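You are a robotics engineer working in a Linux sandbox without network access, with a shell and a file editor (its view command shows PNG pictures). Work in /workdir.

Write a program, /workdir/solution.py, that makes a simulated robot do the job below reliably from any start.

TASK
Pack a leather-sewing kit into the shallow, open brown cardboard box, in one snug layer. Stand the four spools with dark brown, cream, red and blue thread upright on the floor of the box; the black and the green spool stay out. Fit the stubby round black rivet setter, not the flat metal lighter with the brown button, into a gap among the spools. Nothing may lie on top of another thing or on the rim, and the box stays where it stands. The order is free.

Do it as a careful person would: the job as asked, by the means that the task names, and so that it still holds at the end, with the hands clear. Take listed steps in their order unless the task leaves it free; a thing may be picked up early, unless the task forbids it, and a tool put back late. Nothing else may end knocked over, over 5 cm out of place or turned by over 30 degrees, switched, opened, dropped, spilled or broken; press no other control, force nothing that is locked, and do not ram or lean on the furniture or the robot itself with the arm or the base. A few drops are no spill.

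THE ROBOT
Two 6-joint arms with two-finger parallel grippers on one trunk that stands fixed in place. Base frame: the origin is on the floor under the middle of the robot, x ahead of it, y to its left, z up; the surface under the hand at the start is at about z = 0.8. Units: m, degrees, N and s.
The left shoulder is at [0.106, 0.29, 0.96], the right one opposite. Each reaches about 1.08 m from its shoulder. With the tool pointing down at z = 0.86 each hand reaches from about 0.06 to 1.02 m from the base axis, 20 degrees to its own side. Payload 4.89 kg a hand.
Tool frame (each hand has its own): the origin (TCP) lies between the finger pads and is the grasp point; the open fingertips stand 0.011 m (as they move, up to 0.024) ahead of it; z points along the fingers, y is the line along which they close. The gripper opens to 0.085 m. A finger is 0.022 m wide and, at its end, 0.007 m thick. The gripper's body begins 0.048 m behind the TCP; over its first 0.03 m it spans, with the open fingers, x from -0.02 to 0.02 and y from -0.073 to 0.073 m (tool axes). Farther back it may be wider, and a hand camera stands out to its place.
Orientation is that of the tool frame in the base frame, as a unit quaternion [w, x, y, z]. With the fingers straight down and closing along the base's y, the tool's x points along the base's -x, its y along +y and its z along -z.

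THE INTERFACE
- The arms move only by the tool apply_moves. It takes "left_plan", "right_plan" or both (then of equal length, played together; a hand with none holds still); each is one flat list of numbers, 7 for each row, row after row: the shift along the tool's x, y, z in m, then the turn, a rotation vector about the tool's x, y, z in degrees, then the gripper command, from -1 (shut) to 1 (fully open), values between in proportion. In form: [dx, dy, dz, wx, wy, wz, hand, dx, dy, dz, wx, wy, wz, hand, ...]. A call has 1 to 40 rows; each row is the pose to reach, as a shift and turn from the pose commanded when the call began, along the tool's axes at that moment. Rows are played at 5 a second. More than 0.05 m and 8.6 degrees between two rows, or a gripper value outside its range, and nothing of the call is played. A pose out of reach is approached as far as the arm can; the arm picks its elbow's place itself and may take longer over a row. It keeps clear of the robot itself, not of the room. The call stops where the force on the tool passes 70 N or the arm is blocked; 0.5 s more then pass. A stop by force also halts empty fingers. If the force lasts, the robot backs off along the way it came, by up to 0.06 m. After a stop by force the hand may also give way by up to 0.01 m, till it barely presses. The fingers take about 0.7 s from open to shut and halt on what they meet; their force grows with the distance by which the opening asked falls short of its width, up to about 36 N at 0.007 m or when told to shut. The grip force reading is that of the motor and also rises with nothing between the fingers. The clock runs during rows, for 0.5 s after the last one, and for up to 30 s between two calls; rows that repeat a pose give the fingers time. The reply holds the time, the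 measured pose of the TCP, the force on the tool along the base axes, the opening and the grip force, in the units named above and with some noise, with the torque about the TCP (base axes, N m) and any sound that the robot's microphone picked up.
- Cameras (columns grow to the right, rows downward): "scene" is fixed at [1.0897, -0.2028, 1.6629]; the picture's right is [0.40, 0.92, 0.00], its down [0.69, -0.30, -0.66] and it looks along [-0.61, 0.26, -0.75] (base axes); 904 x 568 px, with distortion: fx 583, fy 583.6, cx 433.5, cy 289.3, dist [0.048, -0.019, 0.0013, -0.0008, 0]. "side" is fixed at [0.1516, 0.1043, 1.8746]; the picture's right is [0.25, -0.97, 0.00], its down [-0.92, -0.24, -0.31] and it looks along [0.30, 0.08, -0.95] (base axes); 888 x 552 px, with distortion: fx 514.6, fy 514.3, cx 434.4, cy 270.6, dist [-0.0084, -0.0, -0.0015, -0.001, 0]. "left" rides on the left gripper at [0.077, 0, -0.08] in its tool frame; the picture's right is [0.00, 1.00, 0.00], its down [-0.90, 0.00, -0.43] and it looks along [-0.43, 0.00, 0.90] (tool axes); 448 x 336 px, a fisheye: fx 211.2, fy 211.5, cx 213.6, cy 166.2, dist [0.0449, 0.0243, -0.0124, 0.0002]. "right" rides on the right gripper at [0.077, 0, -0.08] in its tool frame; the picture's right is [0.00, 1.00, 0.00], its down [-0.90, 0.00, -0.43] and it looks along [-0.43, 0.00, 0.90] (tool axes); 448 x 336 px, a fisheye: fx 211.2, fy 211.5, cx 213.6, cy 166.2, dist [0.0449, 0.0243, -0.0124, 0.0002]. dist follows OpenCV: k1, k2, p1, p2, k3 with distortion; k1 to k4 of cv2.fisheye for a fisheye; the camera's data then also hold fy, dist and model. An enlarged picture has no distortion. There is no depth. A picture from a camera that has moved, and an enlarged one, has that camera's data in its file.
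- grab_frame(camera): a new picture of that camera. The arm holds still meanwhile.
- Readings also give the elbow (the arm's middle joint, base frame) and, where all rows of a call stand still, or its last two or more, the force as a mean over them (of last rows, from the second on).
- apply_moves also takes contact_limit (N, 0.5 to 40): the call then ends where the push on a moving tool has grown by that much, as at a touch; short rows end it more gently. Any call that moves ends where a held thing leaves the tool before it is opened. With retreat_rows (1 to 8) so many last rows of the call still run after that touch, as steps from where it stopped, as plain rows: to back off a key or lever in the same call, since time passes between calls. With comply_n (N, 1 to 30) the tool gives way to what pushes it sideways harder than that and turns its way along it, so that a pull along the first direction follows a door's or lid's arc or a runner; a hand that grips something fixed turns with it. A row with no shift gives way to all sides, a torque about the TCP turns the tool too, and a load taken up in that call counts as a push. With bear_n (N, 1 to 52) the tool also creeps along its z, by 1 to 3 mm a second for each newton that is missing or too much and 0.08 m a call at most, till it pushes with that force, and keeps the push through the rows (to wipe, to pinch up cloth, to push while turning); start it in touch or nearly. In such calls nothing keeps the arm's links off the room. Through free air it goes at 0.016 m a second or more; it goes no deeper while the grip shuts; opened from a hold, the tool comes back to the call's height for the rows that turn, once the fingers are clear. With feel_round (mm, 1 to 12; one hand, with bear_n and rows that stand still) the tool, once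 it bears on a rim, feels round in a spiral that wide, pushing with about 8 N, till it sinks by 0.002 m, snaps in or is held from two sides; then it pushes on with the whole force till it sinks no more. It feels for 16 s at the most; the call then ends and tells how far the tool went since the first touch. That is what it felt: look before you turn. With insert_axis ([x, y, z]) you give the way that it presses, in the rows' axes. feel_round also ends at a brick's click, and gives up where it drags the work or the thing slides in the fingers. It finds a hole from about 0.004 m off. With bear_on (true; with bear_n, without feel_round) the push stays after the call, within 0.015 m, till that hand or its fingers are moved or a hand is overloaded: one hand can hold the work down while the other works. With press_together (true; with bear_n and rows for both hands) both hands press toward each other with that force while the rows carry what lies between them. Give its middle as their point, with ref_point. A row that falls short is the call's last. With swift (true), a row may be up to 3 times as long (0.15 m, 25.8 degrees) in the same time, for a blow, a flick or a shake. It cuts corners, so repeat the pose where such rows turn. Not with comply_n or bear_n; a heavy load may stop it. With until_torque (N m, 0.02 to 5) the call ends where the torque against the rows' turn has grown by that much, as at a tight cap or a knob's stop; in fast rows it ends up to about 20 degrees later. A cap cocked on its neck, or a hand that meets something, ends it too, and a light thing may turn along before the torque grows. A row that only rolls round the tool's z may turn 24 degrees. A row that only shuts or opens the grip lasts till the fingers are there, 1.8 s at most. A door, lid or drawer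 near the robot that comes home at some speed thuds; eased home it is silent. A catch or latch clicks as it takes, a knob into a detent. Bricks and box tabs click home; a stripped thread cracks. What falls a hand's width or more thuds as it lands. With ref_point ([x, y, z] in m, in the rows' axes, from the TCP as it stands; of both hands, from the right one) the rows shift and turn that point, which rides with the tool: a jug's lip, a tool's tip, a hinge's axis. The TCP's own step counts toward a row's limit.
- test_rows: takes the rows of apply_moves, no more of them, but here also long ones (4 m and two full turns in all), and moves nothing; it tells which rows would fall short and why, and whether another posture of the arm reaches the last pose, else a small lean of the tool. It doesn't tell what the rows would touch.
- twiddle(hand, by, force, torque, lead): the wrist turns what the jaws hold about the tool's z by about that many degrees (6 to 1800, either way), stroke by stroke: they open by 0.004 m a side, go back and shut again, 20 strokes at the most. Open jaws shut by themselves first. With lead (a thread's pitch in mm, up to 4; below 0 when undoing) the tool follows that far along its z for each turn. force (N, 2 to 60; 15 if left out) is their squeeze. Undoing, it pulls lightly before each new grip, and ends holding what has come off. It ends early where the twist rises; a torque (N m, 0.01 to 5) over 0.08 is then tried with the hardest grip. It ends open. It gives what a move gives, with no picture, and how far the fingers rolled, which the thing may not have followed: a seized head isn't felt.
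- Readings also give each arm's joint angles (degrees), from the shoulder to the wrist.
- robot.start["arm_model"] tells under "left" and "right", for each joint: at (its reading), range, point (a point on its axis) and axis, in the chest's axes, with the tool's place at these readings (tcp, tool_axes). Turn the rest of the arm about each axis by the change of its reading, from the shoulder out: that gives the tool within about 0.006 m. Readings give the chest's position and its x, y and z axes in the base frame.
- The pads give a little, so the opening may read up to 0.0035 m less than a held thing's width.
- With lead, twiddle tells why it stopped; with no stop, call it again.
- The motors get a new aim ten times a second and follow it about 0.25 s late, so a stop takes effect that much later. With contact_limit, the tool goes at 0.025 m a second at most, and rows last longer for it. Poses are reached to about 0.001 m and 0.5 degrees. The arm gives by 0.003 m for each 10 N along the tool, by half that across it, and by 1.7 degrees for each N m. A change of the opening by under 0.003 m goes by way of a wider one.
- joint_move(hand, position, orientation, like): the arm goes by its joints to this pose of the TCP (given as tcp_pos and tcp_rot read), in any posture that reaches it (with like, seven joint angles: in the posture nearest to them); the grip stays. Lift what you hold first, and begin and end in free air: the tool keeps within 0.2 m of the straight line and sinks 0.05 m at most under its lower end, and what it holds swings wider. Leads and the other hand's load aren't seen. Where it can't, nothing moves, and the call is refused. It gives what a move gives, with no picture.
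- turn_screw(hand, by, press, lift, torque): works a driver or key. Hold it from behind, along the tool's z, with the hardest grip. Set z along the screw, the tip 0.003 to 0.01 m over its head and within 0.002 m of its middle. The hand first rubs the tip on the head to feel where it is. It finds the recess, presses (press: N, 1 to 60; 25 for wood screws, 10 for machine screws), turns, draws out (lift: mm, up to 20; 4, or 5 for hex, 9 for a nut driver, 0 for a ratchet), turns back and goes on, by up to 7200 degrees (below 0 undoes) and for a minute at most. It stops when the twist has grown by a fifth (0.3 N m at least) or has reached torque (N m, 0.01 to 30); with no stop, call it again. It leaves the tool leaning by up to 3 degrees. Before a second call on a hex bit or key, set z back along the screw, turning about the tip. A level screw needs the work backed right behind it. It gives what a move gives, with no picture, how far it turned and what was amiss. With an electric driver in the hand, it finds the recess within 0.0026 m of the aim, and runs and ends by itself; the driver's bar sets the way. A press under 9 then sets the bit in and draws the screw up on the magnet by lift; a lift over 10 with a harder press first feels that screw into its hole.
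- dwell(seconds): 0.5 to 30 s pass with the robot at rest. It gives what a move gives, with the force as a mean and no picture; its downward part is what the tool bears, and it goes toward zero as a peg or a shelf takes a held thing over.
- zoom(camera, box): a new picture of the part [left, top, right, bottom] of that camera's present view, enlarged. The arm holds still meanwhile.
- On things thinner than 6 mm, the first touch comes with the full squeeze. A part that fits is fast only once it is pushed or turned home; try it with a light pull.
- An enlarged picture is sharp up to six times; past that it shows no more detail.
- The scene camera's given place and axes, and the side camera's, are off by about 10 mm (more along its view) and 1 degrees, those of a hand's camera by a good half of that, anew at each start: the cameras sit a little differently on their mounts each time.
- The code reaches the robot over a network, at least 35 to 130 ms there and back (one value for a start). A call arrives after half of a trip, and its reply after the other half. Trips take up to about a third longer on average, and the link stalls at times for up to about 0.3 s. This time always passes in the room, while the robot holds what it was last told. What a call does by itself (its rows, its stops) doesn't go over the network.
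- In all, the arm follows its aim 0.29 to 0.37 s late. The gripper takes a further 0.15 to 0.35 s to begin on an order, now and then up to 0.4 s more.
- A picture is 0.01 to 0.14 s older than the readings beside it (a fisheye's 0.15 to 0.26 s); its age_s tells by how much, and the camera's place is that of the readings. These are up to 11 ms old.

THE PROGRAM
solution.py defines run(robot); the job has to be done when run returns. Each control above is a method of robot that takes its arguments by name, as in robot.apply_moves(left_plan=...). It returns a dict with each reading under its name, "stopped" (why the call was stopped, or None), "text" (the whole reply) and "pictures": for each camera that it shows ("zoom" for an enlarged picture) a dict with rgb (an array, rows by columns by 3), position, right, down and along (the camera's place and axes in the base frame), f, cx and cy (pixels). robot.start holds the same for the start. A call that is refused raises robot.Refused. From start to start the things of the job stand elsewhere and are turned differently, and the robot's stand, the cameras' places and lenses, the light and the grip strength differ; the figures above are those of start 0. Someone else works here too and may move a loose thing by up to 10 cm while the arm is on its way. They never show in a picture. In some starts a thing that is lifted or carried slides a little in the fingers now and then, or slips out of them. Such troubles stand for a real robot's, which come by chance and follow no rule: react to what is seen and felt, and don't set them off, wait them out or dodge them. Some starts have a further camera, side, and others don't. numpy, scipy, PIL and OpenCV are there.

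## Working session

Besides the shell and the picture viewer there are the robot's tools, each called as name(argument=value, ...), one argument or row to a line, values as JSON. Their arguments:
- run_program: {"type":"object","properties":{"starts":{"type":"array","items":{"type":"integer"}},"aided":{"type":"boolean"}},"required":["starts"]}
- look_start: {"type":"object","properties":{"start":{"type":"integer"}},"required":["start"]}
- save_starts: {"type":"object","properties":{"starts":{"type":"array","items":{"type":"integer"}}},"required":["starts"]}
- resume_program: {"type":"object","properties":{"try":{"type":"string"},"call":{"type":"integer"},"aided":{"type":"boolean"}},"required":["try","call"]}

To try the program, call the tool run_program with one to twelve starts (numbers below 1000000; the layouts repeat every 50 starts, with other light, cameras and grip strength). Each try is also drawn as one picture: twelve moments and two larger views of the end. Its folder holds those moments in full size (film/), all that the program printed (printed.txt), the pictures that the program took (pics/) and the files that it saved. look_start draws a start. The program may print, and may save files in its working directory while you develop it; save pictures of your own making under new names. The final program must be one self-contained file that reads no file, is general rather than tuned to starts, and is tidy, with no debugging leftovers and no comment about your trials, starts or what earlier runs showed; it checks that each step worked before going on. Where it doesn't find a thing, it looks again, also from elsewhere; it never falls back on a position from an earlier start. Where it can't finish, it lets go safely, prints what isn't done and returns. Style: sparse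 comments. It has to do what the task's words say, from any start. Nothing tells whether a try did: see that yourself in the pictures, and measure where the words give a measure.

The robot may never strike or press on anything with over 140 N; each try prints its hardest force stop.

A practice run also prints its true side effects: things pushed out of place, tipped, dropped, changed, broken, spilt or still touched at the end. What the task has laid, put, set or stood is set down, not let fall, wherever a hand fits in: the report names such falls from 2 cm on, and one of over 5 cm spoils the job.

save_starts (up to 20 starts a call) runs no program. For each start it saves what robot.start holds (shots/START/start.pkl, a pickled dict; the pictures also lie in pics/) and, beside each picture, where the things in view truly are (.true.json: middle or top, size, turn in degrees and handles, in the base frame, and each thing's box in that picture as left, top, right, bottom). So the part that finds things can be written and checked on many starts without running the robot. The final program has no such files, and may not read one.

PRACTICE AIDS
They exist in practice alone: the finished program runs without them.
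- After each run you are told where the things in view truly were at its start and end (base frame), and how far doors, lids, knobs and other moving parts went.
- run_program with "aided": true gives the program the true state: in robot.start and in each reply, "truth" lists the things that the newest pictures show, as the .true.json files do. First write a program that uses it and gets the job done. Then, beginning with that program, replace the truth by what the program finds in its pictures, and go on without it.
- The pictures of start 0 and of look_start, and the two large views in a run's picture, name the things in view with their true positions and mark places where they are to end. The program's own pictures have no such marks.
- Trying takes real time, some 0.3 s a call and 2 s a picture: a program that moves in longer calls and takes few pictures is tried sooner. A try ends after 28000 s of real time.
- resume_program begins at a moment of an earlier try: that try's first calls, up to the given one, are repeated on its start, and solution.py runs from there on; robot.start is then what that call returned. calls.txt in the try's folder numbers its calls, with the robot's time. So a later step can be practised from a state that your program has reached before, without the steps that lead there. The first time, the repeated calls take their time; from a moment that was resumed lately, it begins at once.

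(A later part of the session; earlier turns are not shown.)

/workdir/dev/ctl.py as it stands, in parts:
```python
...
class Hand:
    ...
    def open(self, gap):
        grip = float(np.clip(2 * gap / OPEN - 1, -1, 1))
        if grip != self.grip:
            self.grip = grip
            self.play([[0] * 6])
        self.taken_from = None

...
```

```bash
cd /workdir; sed -n 481,963p solution.py
```

```text
            lean = Rotation.from_matrix(self.aim @ (turn([0, 0, spin]) @ self.rot).T).as_rotvec(degrees=True)
            count = int(max(norm(pos - self.pos) / step, (abs(spin) + norm(lean)) / 8)) + 1
            rows = []
            for t in np.arange(1, min(count, 20) + 1) / count:
                swing = Rotation.from_matrix(self.rot.T @ turn(t * lean) @ turn([0, 0, t * spin]) @ self.rot)
                rows.append([*self.rot.T @ (pos - self.pos) * t, *swing.as_rotvec(degrees=True)])
            if not self.play(rows, **options):
                return False
            if count <= 20:
                break
        return True

    def settle(self, pos, rot=None, step=0.04):
        for _ in range(3):
            if not self.move(pos, rot, step):
                raise Setback("the hand was halted")
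            if norm(self.pos - pos) < 0.0009:
                break
        if norm(self.pos - pos) > 0.003:
            raise Setback("a place is out of reach")

    def rise(self, z):
        if self.pos[2] < z - 0.005:
            self.move(at(self.pos, z), step=0.02)

    def fly(self, pos, rot=None, step=0.04):
        """Over the top of the kit; the crowded back of the bench is entered and left head-on."""
        self.rise(CLEAR)
        stops = [np.array([BACK, end[1], max(self.pos[2], pos[2])]) for end in (self.pos, pos) if end[0] > BACK + 0.05]
        if len(stops) == 2 and abs(pos[1] - self.pos[1]) < 0.12:
            stops = []
        for stop in (*stops, pos):
            if not self.move(stop, rot, step):
                raise Setback("the hand was halted")

    def lower(self, pos, overshoot=0.0):
        """Gently down to pos; a touch above it counts once it is felt twice. Gives the height still left."""
        last = np.inf
        for _ in range(4):
            self.move(pos - [0, 0, overshoot], step=0.005, contact_limit=5)
            left = self.pos[2] - pos[2]
            if left < 0.001 or last - left < 0.0015 or self.lost_hold():
                break
            last = left
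            self.move(self.pos + [0, 0, 0.003])
        return left

    def trim(self, pos):
        """Steps to pos again till its height is met closely."""
        for _ in range(12):
            if abs(self.pos[2] - pos[2]) < 0.0006:
                break
            self.move(pos, contact_limit=5)

    def open(self, gap):
        grip = float(np.clip(2 * gap / OPEN - 1, -1, 1))
        if grip != self.grip:
            self.grip = grip
            self.play([[0] * 6])
        self.taken_from = None

    def grasp(self, width):
        self.open(0)
        self.taken_from = self.pos, self.aim
        if abs(self.gap - width) > 0.0045:
            self.open(max(self.gap, width) + 0.01)
            raise Setback("the grip missed")

    def pick(self, pos, width, leeway=0.004):
        if self.lower(pos) > leeway:
            raise Setback("something is in the fingers' way")
        self.grasp(width)

    def holds(self):
        return self.taken_from is not None and self.gap > 0.008

    def lost_hold(self):
        return self.taken_from is not None and not self.holds()

    def set_down(self, pos, leeway):
        """Lowers what is held till it rests, no more than leeway above pos, and lets go."""
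        left = self.lower(pos, overshoot=0.006)
        if self.lost_hold():
            raise Setback("it slipped out of the fingers")
        if left > leeway:
            raise Setback("it came to rest on something")
        self.release()

    def release(self):
        self.open(self.gap + 0.01)
        self.rise(CLEAR)

    def put_back(self):
        if self.holds():
            pos, rot = self.taken_from
            self.rise(CLEAR)
            self.move(at(pos, CLEAR), rot)
            self.lower(pos, overshoot=0.004)
        if self.grip == -1:
            self.release()
        self.rise(CLEAR)

    def park(self):
        self.rise(0.97)
        self.fly(np.array([0.45, 0.48 * self.side, 1.12]), pointing(0))

    def look(self):
        self.read(self.robot.dwell(seconds=0.5))
        return View(self.robot.grab_frame(camera=self.name)["pictures"][self.name], self.mount)

    def look_from(self, pos, rot):
        self.fly(pos, rot)
        return self.look()

    def zoom(self, view, point, radius):
        """An enlarged picture of what lies round a point of the present view."""
        size = np.array(view.rgb.shape[1::-1])
        half = int(np.clip(view.focal[0] * radius / norm(point - view.pos), 30, size.min() / 2 - 1))
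        middle = np.clip(view.project(point), half, size - half).astype(int)
        box = [*(middle - half).tolist(), *(middle + half).tolist()]
        return View(self.robot.zoom(camera=self.name, box=box)["pictures"]["zoom"], self.mount)


# ---------------------------------------------------------------- the job

def room(xy, yaw, reach, obstacles):
    """Least distance from the two fingers, standing within reach of xy, to obstacles (x, y, radius)."""
    if not len(obstacles):
        return np.inf
    obstacles = np.array(obstacles)
    beyond = np.abs((obstacles[:, :2] - xy) @ frame(yaw).T) - [0.011, reach]
    return (np.hypot(*np.maximum(beyond, 0).T) - obstacles[:, 2]).min()


class Job:
    def __init__(self, robot):
        self.robot = robot
        self.hands = [Hand(robot, "left"), Hand(robot, "right")]
        self.hand = self.hands[0]
        self.box, self.box_leads = None, []
        self.loose, self.foreign, self.packed = [], [], []
        self.boxed_setter, self.setter_taken, self.setter_set_down = None, False, False
        self.kit_x = None

    def distance(self, xy):
        return min(norm(xy - hand.base) for hand in self.hands)

    def use(self, xy):
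        hand = min(self.hands, key=lambda h: norm(h.base - xy[:2]))
        if hand is not self.hand:
            self.hand.park()
            self.hand = hand
        return hand

    # ---- looking

    def survey(self):
        """Each hand calibrates its camera on the wood grain; the same views show box and spools."""
        for hand in self.hands:
            hand.park()
        for hand in self.hands:
            self.use(hand.base)
            views = []
            for shift in (0, 0.05):
                for x, y, z, yaw, pitch in SURVEY:
                    pos = np.array([x, (y + shift) * hand.side, z])
                    views.append(hand.look_from(pos, pointing(yaw * hand.side, pitch=pitch)))
                hand.mount, agreeing = calibrate(views)
                if agreeing > 200:
                    break
            for view in views:
                self.note_spools(view)
                self.box_leads += box_guesses(view)

    def tour(self, lookouts):
        """Views of the bench from one lookout after another."""
        for x, y, z, yaw in lookouts:
            hand = self.use(np.array([x, y]))
            hand.open(OPEN)
            yield hand.look_from(np.array([x, y, z]), pointing(yaw))

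    def lookouts(self):
        return sorted(LOOKOUTS, key=lambda lookout: lookout[1] * self.hand.side < 0)

    def in_box(self, xy, margin=0.0):
        return self.box is not None and (np.abs(frame(self.box[1]) @ (xy - self.box[0])) < BOX_HALF + margin).all()

    def note_spools(self, view):
        tops = [xy for xy in spool_tops(view, view.pos, 0.36, TABLE + SPOOL_H)
                if self.distance(xy) < REACH and not self.in_box(xy)
                and all(norm(xy - other) > 0.03 for other in self.foreign)]
        self.loose = tops + [xy for xy in self.loose if all(norm(xy - top) > 0.035 for top in tops)]
        return tops

    def find_box(self):
        """Measures the box from above; gives that view and its enlargement."""
        lookouts = self.tour(self.lookouts())
        leads = self.box_leads if self.box is None else [(1, *self.box)]
        for _ in range(14):
            while not leads:
                view = next(lookouts, None)
                if view is None:
                    raise Impasse("the box is not to be seen")
                leads = box_guesses(view)
            _, xy, yaw = max(leads, key=lambda lead: lead[0])
            hand = self.hand if norm(xy - self.hand.base) < REACH - 0.05 else self.use(xy)
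            facing = hand.easier(xy, bearing(hand.aim[:, 1]) - 90)
            view = hand.look_from(at(xy + 0.047 * heading(facing), 0.97), pointing(facing))
            close = hand.zoom(view, at(xy, RIM), 0.095)
            found, yaw, sides = max((fit_box(close, xy, yaw + k) for k in (0, 90)), key=lambda fit: fit[2].sum())
            if sides.mean() > 0.6 and np.sort(sides)[1] > 0.5:
                self.box = found, yaw
                return view, close
            leads = [lead for lead in leads + box_guesses(view) if norm(lead[1] - xy) > 0.008]
        raise Impasse("the box is not to be seen")

    def inspect(self):
        """Takes stock of what is in the box."""
        self.hand.open(OPEN)
        view, close = self.find_box()
        self.packed = [xy for xy in spool_tops(close, self.box[0], 0.075, FLOOR + SPOOL_H) if self.in_box(xy, -0.018)]
        setter = self.setter_taken and find_setter(close, self.box[0], FLOOR)
        self.boxed_setter = setter if setter and self.in_box(setter[0], -0.01) else None
        self.note_spools(view)
        self.loose = [xy for xy in self.loose if not self.in_box(xy)]
        self.kit_x = self.kit_x or np.median([xy[0] for xy in (self.box[0], *self.loose)])
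        return view

    def free_corners(self, spools):
        corners = list(self.box[0] + (np.array([[1, 1], [1, -1], [-1, 1], [-1, -1]]) * CORNER) @ frame(self.box[1]))
        for xy in sorted(spools, key=lambda xy: min(norm(xy - c) for c in corners)):
            corners.pop(int(np.argmin([norm(xy - c) for c in corners])))
        return corners

    def obstacles(self, xy):
        """Walls and standing spools, but for one that stands at xy."""
        walls = box_outline(*self.box, at(self.box[0], 1))[0]
        spools = [s for s in self.loose + self.foreign + self.packed if norm(s - xy) > 0.02]
        return [(*p[:2], 0.003) for p in walls] + [(*s, SPOOL_R) for s in spools]

    # ---- spools

    def next_spool(self):
        """Brings a hand to rest over a wanted spool; gives its place and the corner it is to fill."""
        height = HOVER
        for _ in range(10):
            if not self.loose:
                break
            xy = min(self.loose, key=lambda s: norm(s - self.hand.pos[:2]) + (s[1] * self.hand.side < 0))
            hand = self.use(xy)
            corner = max(self.free_corners(self.packed), key=lambda c: norm(c - xy))
            wish, obstacles = hand.easier(xy, bearing(corner - self.box[0]) + 90), self.obstacles(xy)
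            yaw = max((hand.easier(xy, wish + d) for d in np.arange(0, 180, 15)),
                      key=lambda y: min(room(xy, y, 0.047, obstacles), 0.015) - abs(wrap(y - wish)) * 1e-5)
            hand.open(0.065)
            hand.fly(at(xy, max(height, CLEAR)), pointing(yaw))
            hand.settle(at(xy, height), step=0.02)
            view = hand.look()
            self.loose = [s for s in self.loose if norm(s - xy) > 0.02]
            top = next((top for top in self.note_spools(view) if norm(top - xy) < 0.02), None)
            if top is None:
                if any(norm(top - xy) < 0.02 for top in self.note_spools(hand.look_from(at(xy, 1.06), hand.aim))):
                    height += 0.03
            elif norm(top - xy) < 0.008:
                self.loose = [s for s in self.loose if s is not top]
                if thread_colour(view, top) in WANTED:
                    return top, corner
                self.foreign.append(top)
        raise Setback("no spool could be made out from close by")

    def carry(self, pos, rot):
        """Takes what is held to a pose over the box and checks that the box is still there."""
        hand = self.hand
        try:
            hand.fly(pos, rot, step=0.03)
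            hand.settle(pos, rot)
        finally:
            if not hand.holds():
                raise Setback("it slipped out of the fingers")
        xy, yaw, sides = fit_box(hand.zoom(hand.look(), at(self.box[0], RIM), 0.08), *self.box, (0.004, 0.003))
        if min(sides[::2].max(), sides[1::2].max()) < 0.25 or norm(xy - self.box[0]) > 0.005:
            raise Setback("the box is not where it was")

    def fetch_spool(self):
        xy, corner = self.next_spool()
        hand, grip_z = self.hand, SPOOL_H - 0.028 + fingertip(2 * SPOOL_R)
        hand.settle(at(xy, HOVER - 0.005))
        hand.pick(at(xy, TABLE + grip_z), SPOOL_GAP)
        hand.rise(CLEAR)
        diagonal = bearing(corner - self.box[0])
        place = self.box[0] + 0.02 * heading(diagonal)
        self.carry(at(place, CLEAR), pointing(hand.easier(place, diagonal + 90)))
        hand.set_down(at(place, FLOOR + grip_z), 0.028)

    def stray_spool(self, tolerance):
        """A packed spool that is not yet in its corner, with that corner."""
        for k, xy in enumerate(self.packed):
            corner = min(self.free_corners(self.packed[:k] + self.packed[k + 1:]), key=lambda c: norm(c - xy))
            if (np.abs(frame(self.box[1]) @ (xy - self.box[0])) < CORNER - tolerance).any():
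                return xy, corner
        return None

    def snug(self, xy, corner):
        """Moves a spool into a corner by its top flange, with the fingers above the rim."""
        hand, z = self.hand, RIM + 0.0025 + fingertip(2 * SPOOL_R)
        others = [(*s, SPOOL_R) for s in self.packed if norm(s - xy) > 0.02]
        wish = hand.easier(xy, bearing(corner - self.box[0]) + 90)
        yaw = max((hand.easier(xy, wish + d) for d in np.arange(0, 180, 15)),
                  key=lambda y: min(room(xy, y, 0.037, others), room(corner, y, 0.037, others), 0.008)
                  - abs(wrap(y - wish)) * 1e-5)
        hand.open(0.054)
        hand.fly(at(xy, CLEAR), pointing(yaw))
        hand.settle(at(xy, HOVER))
        hand.pick(at(xy, z), SPOOL_GAP, leeway=0.003)
        hand.taken_from = None
        hand.move(at(xy, z + 0.003))
        hand.settle(at(corner, z + 0.003), step=0.005)
        hand.lower(at(corner, z), overshoot=0.003)
        hand.release()

    # ---- fallen spools

    def search(self, view):
        """Looks on till all spools are accounted for; gives place and heading of a fallen one if that shows first."""
        views = chain([view], self.tour(self.lookouts()))
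        while len(self.packed + self.loose) < len(WANTED) and (view := next(views, None)):
            self.note_spools(view)
            for xy, _ in lying_spools(view, self.hand.pos, 0.2, 0.47)[:4]:
                if fallen := self.zoom_on_fallen(view, xy):
                    return fallen
        return None

    def zoom_on_fallen(self, view, xy):
        return next(iter(lying_spools(self.hand.zoom(view, at(xy, LYING_Z), 0.065), xy, 0.024, 0.58)), None)

    def measure_fallen(self, xy, axis):
        hand, facing = self.hand, self.hand.easier(xy, axis)
        hand.open(OPEN)
        fallen = self.zoom_on_fallen(hand.look_from(at(xy + 0.05 * heading(facing), 0.95), pointing(facing)), xy)
        if not fallen:
            raise Setback("the fallen spool is not where it was")
        return fallen

    def shift_fallen(self, xy, axis):
        """Lays a fallen spool in the clear with its top outward, and gives that place."""
        hand, obstacles, outward = self.hand, np.array(self.obstacles(xy)), 90 * self.hand.side
        spots = [np.array([self.kit_x, y * hand.side]) for y in np.arange(0.1, 0.66, 0.02)]
        spot = max(spots, key=lambda s: min(np.hypot(*(obstacles[:, :2] - s).T).min(), 0.2) - 0.01 * norm(s - xy))
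        # A spool topples away from what it strikes.
        top = toward(axis, bearing(xy - min(obstacles[:, :2], key=lambda p: norm(p - xy))))
        grips = [(swing, width) for swing, width in ((0, SPOOL_GAP), (180, SPOOL_GAP), (90, SPOOL_H), (270, SPOOL_H))
                 if room(xy, top + swing, width / 2 + 0.018, obstacles) > 0]
        if not grips:
            raise Impasse("there is no room for the fingers beside a fallen spool")
        swing, width = min(grips, key=lambda grip: max(abs(hand.twist(xy, top + grip[0])),
                                                       abs(hand.twist(spot, outward + grip[0]))))
        z = LYING_Z + fingertip(width) - 0.008
        hand.open(width + 0.01)
        hand.settle(at(xy, HOVER), pointing(top + swing))
        hand.pick(at(xy, z), width)
        hand.fly(at(spot, CLEAR), pointing(outward + swing), step=0.03)
        hand.set_down(at(spot, z), 0.03)
        return spot

    def stand_up(self, xy, axis):
        """Grips a lying spool with the hand leaning outward, and leans it over inward."""
        hand = self.hand
        before, after = (pointing(toward(axis, -90 * hand.side), pitch=pitch) for pitch in (-38, 48))
        grip = at(xy, LYING_Z) - 0.011 * before[:, 2]
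        hand.open(0.065)
        hand.settle(at(grip, HOVER), before)
        hand.pick(grip, SPOOL_GAP)
        hand.rise(TABLE + 0.055)
        grip = at(xy, TABLE + SPOOL_H / 2) - 0.011 * after[:, 2]
        hand.move(at(grip, hand.pos[2]), after)
        hand.set_down(grip, 0.015)
        self.loose.append(xy)

    def rescue(self, xy, axis):
        self.use(xy)
        spot = self.shift_fallen(*self.measure_fallen(xy, axis))
        self.stand_up(*self.measure_fallen(spot, 90))

    # ---- setter

    def spot_setter(self):
        for view in self.tour(BACK_LOOKOUTS + LOOKOUTS):
            leads = [xy for _, xy, _ in setter_guesses(view, view.pos, 0.3, TABLE, 0.002)
                     if self.distance(xy) < REACH + 0.08 and not self.in_box(xy)]
            for xy in leads[:4]:
                found = find_setter(self.hand.zoom(view, at(xy, TABLE + HEAD_R), 0.06), xy, TABLE)
                if found and not self.in_box(found[0]):
                    return found
        raise Impasse("the rivet setter is not to be seen")

    def fetch_setter(self):
        """Pinches the setter by its ends, the finger at its shank staying above whatever lies beside it."""
        xy, axis = self.boxed_setter or self.spot_setter()
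        ground, roll = (FLOOR, 0) if self.boxed_setter else (TABLE, 8)
        for _ in range(4):
            hand = self.use(xy)
            yaw = hand.easier(xy, axis - 90)
            sign = 1 if abs(wrap(yaw - axis + 90)) < 90 else -1
            hand.open(0.056)
            view = hand.look_from(at(xy + 0.07 * heading(yaw), 0.9), pointing(yaw, roll=14 * sign))
            found = find_setter(hand.zoom(view, at(xy, ground + HEAD_R), 0.05), xy, ground)
            if found is None:
                raise Setback("the rivet setter is not where it was")
            steady, (xy, axis) = norm(found[0] - xy) < 0.005 and abs(wrap(found[1] - axis)) < 10, found
            if steady:
                break
        else:
            raise Setback("the rivet setter did not hold still")

        rot = pointing(axis - 90 * sign, roll=roll * sign)
        for aside in (0, 0.005, -0.005):
            far_tip = at(xy + [SETTER_GAP / 2, aside] @ frame(axis), ground + 0.0122)
            grip = far_tip - rot @ [0, sign * SETTER_GAP / 2, fingertip(SETTER_GAP)]
            hand.settle(at(grip, HOVER - 0.005), rot)
            if hand.lower(grip) < 0.0015:
                break
        else:
            raise Setback("something is in the fingers' way")
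        hand.trim(grip)
        hand.grasp(SETTER_GAP)
        self.setter_taken, self.setter_set_down, self.boxed_setter = True, False, None
        hand.move(at(hand.pos, CLEAR), step=0.01)

        place = np.mean(self.packed, 0)
        self.carry(at(place, CLEAR), pointing(hand.easier(place, self.box[1] + 90)))
        hand.set_down(at(place, grip[2] + FLOOR - ground), 0.018)
        self.setter_set_down = True

    # ---- the whole

    def setter_done(self):
        """A setter that fell into the box is set down anew, if the fingers fit in there."""
        if self.boxed_setter is None:
            return False
        xy, axis = self.boxed_setter
        return self.setter_set_down or room(xy, axis + 90, 0.04, self.obstacles(xy)) < 0

    def undone(self):
        spools = len(WANTED) - len(self.packed)
        return [f"{spools} of the spools"] * (spools > 0) + ["the rivet setter"] * (not self.setter_done())

    def pack(self):
        self.survey()
        snugs = setbacks = 0
        for _ in range(40):
            try:
                view = self.inspect()
                if not self.undone():
                    return
                fallen = self.search(view)
                stray = None if self.boxed_setter else self.stray_spool(0.003 + 0.001 * max(snugs - 1, 0))
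                snugs = snugs + 1 if stray else 0
                if fallen:
                    self.rescue(*fallen)
                elif stray:
                    self.snug(*stray)
                elif len(self.packed) >= len(WANTED):
                    self.fetch_setter()
                elif self.loose:
                    self.fetch_spool()
                else:
                    raise Impasse("a spool is not to be seen")
            except Setback as setback:
                setbacks += 1
                if setbacks > 12:
                    raise
                print(f"Trying again: {setback}.")
                self.hand.put_back()


def run(robot):
    job = Job(robot)
    for stage in (job.pack, lambda: job.hand.put_back(), lambda: job.hand.park()):
        try:
            stage()
        except (Impasse, Setback, robot.Refused) as reason:
            print(f"Giving up: {reason}.")
    print(f"Not packed: {' and '.join(job.undone())}." if job.undone() else "The kit is packed.")
```

View /workdir/runs/021_start27/film.png

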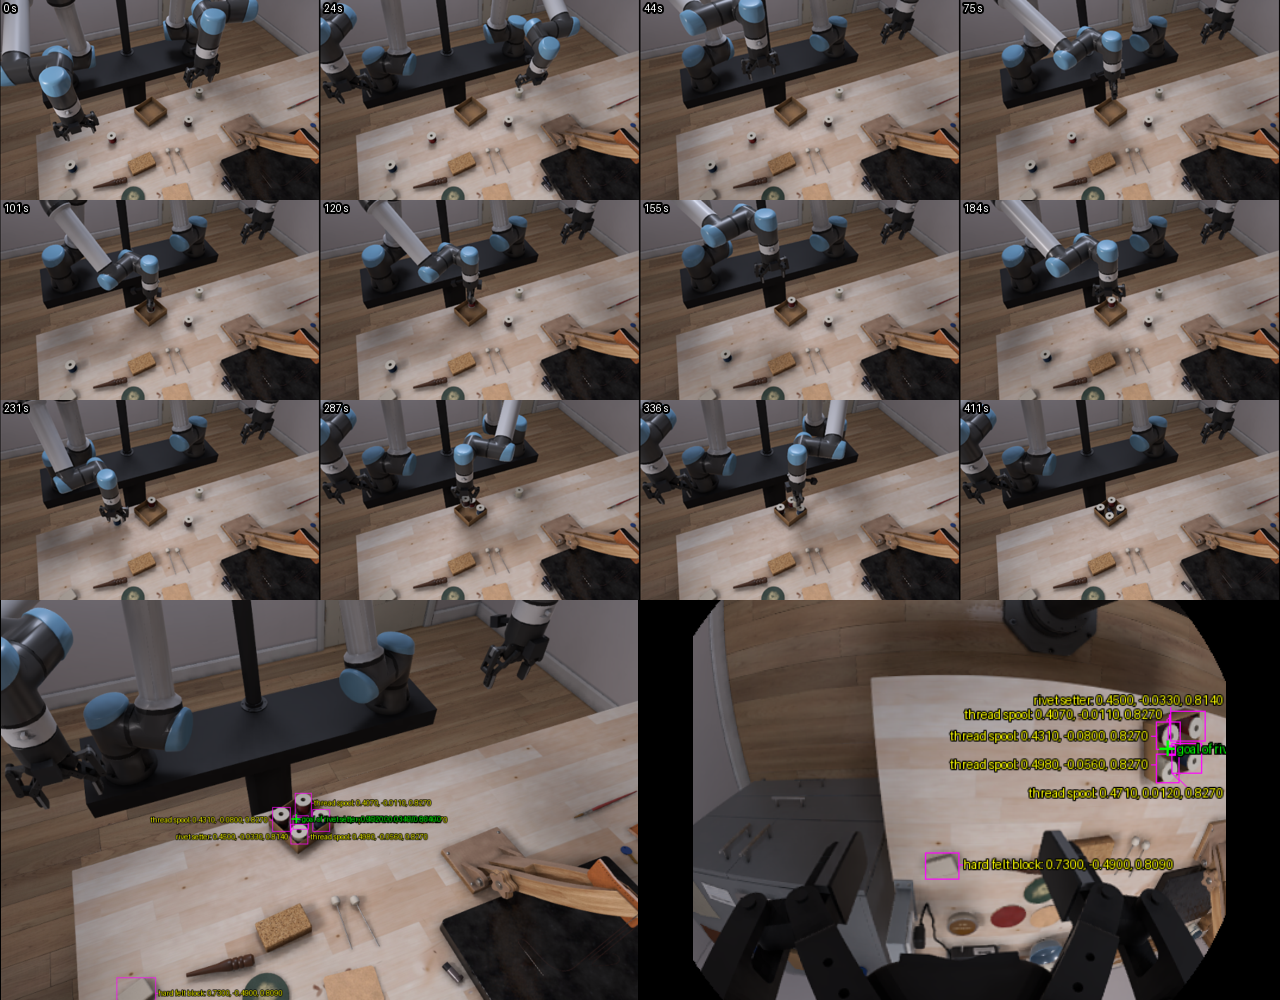

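View /workdir/runs/021_start21/film.png

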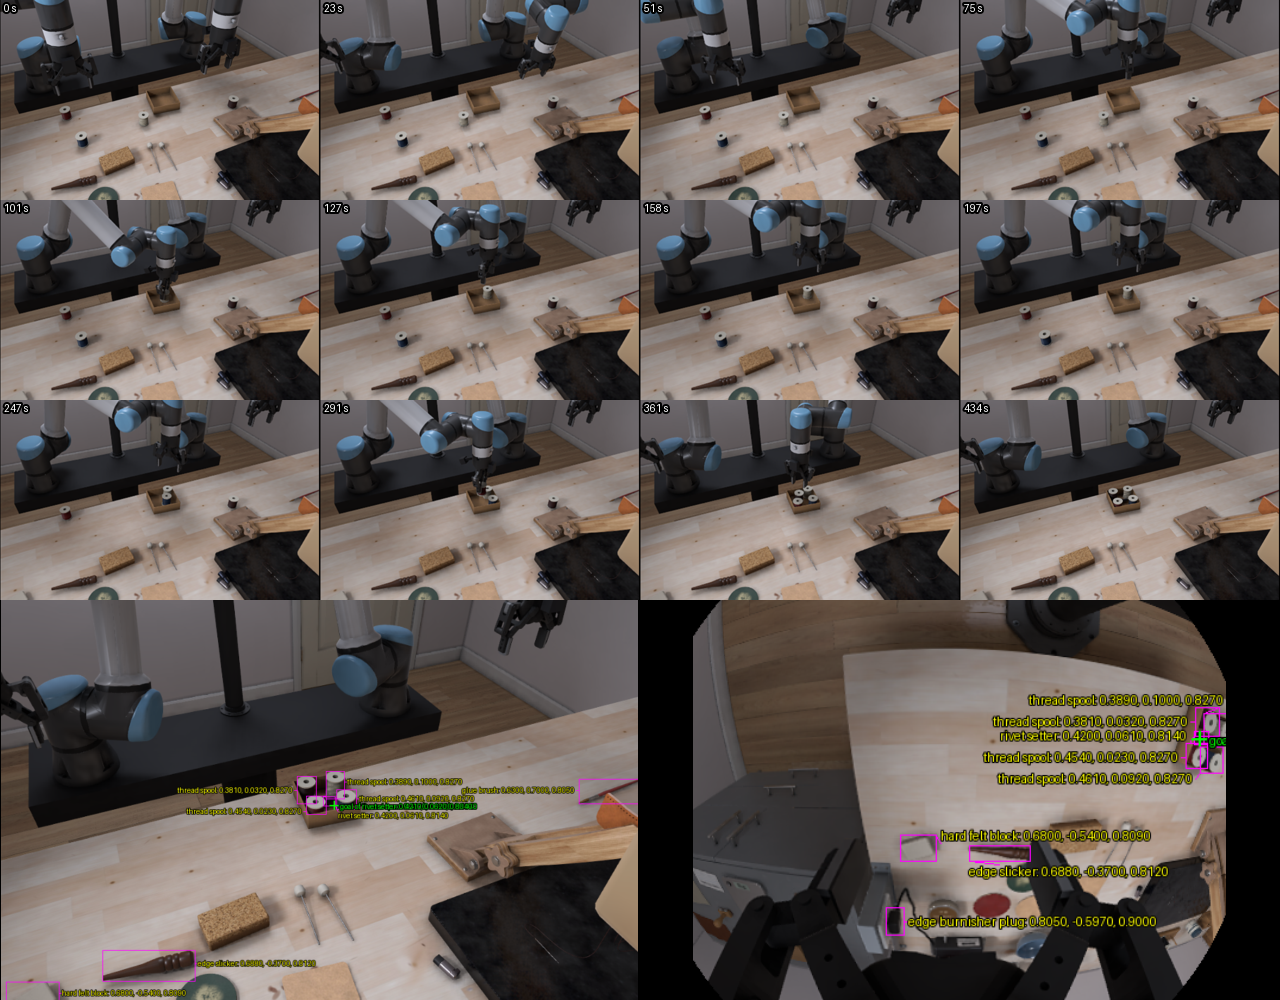

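```bash
cd /workdir; cmp solution.py runs/021_start27/solution.py && echo same; cut -c1-170 runs/021_start27/calls.txt | head -60; wc -l runs/021_start27/calls.txt; ls runs/021_start27/pics | grep png | tr '\n' ' '
```

```text
same
1 2.7 s apply_moves
2 4.6 s apply_moves
3 5.4 s apply_moves
4 6.4 s dwell
5 6.5 s grab_frame
6 9.8 s apply_moves
7 10.8 s dwell
8 10.8 s grab_frame
9 14.5 s apply_moves
10 15.6 s dwell
11 15.6 s grab_frame
12 18.1 s apply_moves
13 19.1 s dwell
14 19.1 s grab_frame
15 23.8 s apply_moves
16 24.8 s apply_moves
17 25.9 s dwell
18 25.9 s grab_frame
19 28.9 s apply_moves
20 30.0 s dwell
21 30.0 s grab_frame
22 39.3 s apply_moves
23 40.1 s apply_moves
24 41.1 s dwell
25 41.2 s grab_frame
26 44.5 s apply_moves
27 45.5 s dwell
28 45.5 s grab_frame
29 49.2 s apply_moves
30 50.3 s dwell
31 50.3 s grab_frame
32 52.8 s apply_moves
33 53.8 s dwell
34 53.8 s grab_frame
35 58.5 s apply_moves
36 59.5 s apply_moves
37 60.6 s dwell
38 60.6 s grab_frame
39 63.6 s apply_moves
40 64.7 s dwell
41 64.7 s grab_frame
42 75.3 s apply_moves
43 76.5 s apply_moves
44 77.5 s dwell
45 77.6 s grab_frame
46 77.7 s zoom
47 79.4 s apply_moves
48 81.7 s apply_moves
49 82.8 s apply_moves
50 83.6 s apply_moves
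51 84.6 s dwell
52 84.7 s grab_frame
53 85.8 s apply_moves
54 88.0 s apply_moves
55 90.0 s apply_moves
56 91.5 s apply_moves
57 93.9 s apply_moves
58 94.8 s apply_moves
59 95.6 s apply_moves
60 96.4 s apply_moves
304 runs/021_start27/calls.txt
000_left.png 000_right.png 000_scene.png 000_side.png 006_left.png 010_left.png 013_left.png 017_left.png 022_left.png 026_left.png 031_right.png 035_right.png 039_right.png 042_right.png 047_right.png 051_right.png 056_right.png 057_zoom.png 064_right.png 076_right.png 077_zoom.png 088_right.png 089_zoom.png 107_right.png 108_zoom.png 114_right.png 125_right.png 126_zoom.png 130_right.png 131_zoom.png 137_right.png 148_right.png 149_zoom.png 150_zoom.png 154_right.png 155_zoom.png 162_right.png 173_right.png 174_zoom.png 181_right.png 185_right.png 190_right.png 199_right.png 200_zoom.png 208_right.png 209_zoom.png 225_right.png 226_zoom.png 233_left.png 242_left.png 243_zoom.png 250_left.png 251_zoom.png 267_left.png 268_zoom.png 276_left.png 286_left.png 287_zoom.png 294_left.png 295_zoom.png 311_left.png 312_zoom.png 317_left.png 318_zoom.png 322_left.png 323_zoom.png 333_left.png 334_zoom.png 341_left.png 342_zoom.png 
```

```bash
cd /workdir; cat mont.py; python - <<'E'
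from PIL import Image, ImageDraw
import glob,os
for s in (27,21,25):
    fs=sorted(glob.glob(f'runs/021_start{s}/pics/*.png'))
    fs=[f for f in fs if int(os.path.basename(f)[:3])>54]
    W,H=200,150
    n=8; rows=(len(fs)+n-1)//n
    im=Image.new('RGB',(W*n,H*rows))
    for k,f in enumerate(fs):
        p=Image.open(f).convert('RGB'); p.thumbnail((W,H))
        d=ImageDraw.Draw(p); d.text((2,2),os.path.basename(f)[:-4],fill=(255,255,0))
        im.paste(p,((k%n)*W,(k//n)*H))
    im.save(f'v/slips{s}.png'); print(im.size)
E
```

```text
import sys, cv2, numpy as np
def mont(ims, cols, w=None, labels=None):
    w = w or max(i.shape[1] for i in ims)
    ims=[cv2.resize(i,(w,int(i.shape[0]*w/i.shape[1])),interpolation=cv2.INTER_AREA if i.shape[1]>w else cv2.INTER_CUBIC) for i in ims]
    h=max(i.shape[0] for i in ims)
    rows=(len(ims)+cols-1)//cols
    out=np.zeros((rows*h,cols*w,3),np.uint8)
    for k,i in enumerate(ims):
        i=i.copy()
        if labels: cv2.putText(i,str(labels[k]),(4,16),cv2.FONT_HERSHEY_SIMPLEX,0.5,(0,255,255),1,cv2.LINE_AA)
        out[(k//cols)*h:(k//cols)*h+i.shape[0],(k%cols)*w:(k%cols+1)*w]=i
    return out
if __name__=='__main__':
    out,cols,w=sys.argv[1],int(sys.argv[2]),int(sys.argv[3])
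    fs=sys.argv[4:]
    cv2.imwrite(out,mont([cv2.imread(f) for f in fs],cols,w,[f[-32:] for f in fs]))
(1600, 1050)
(1600, 1050)
(1600, 900)
```

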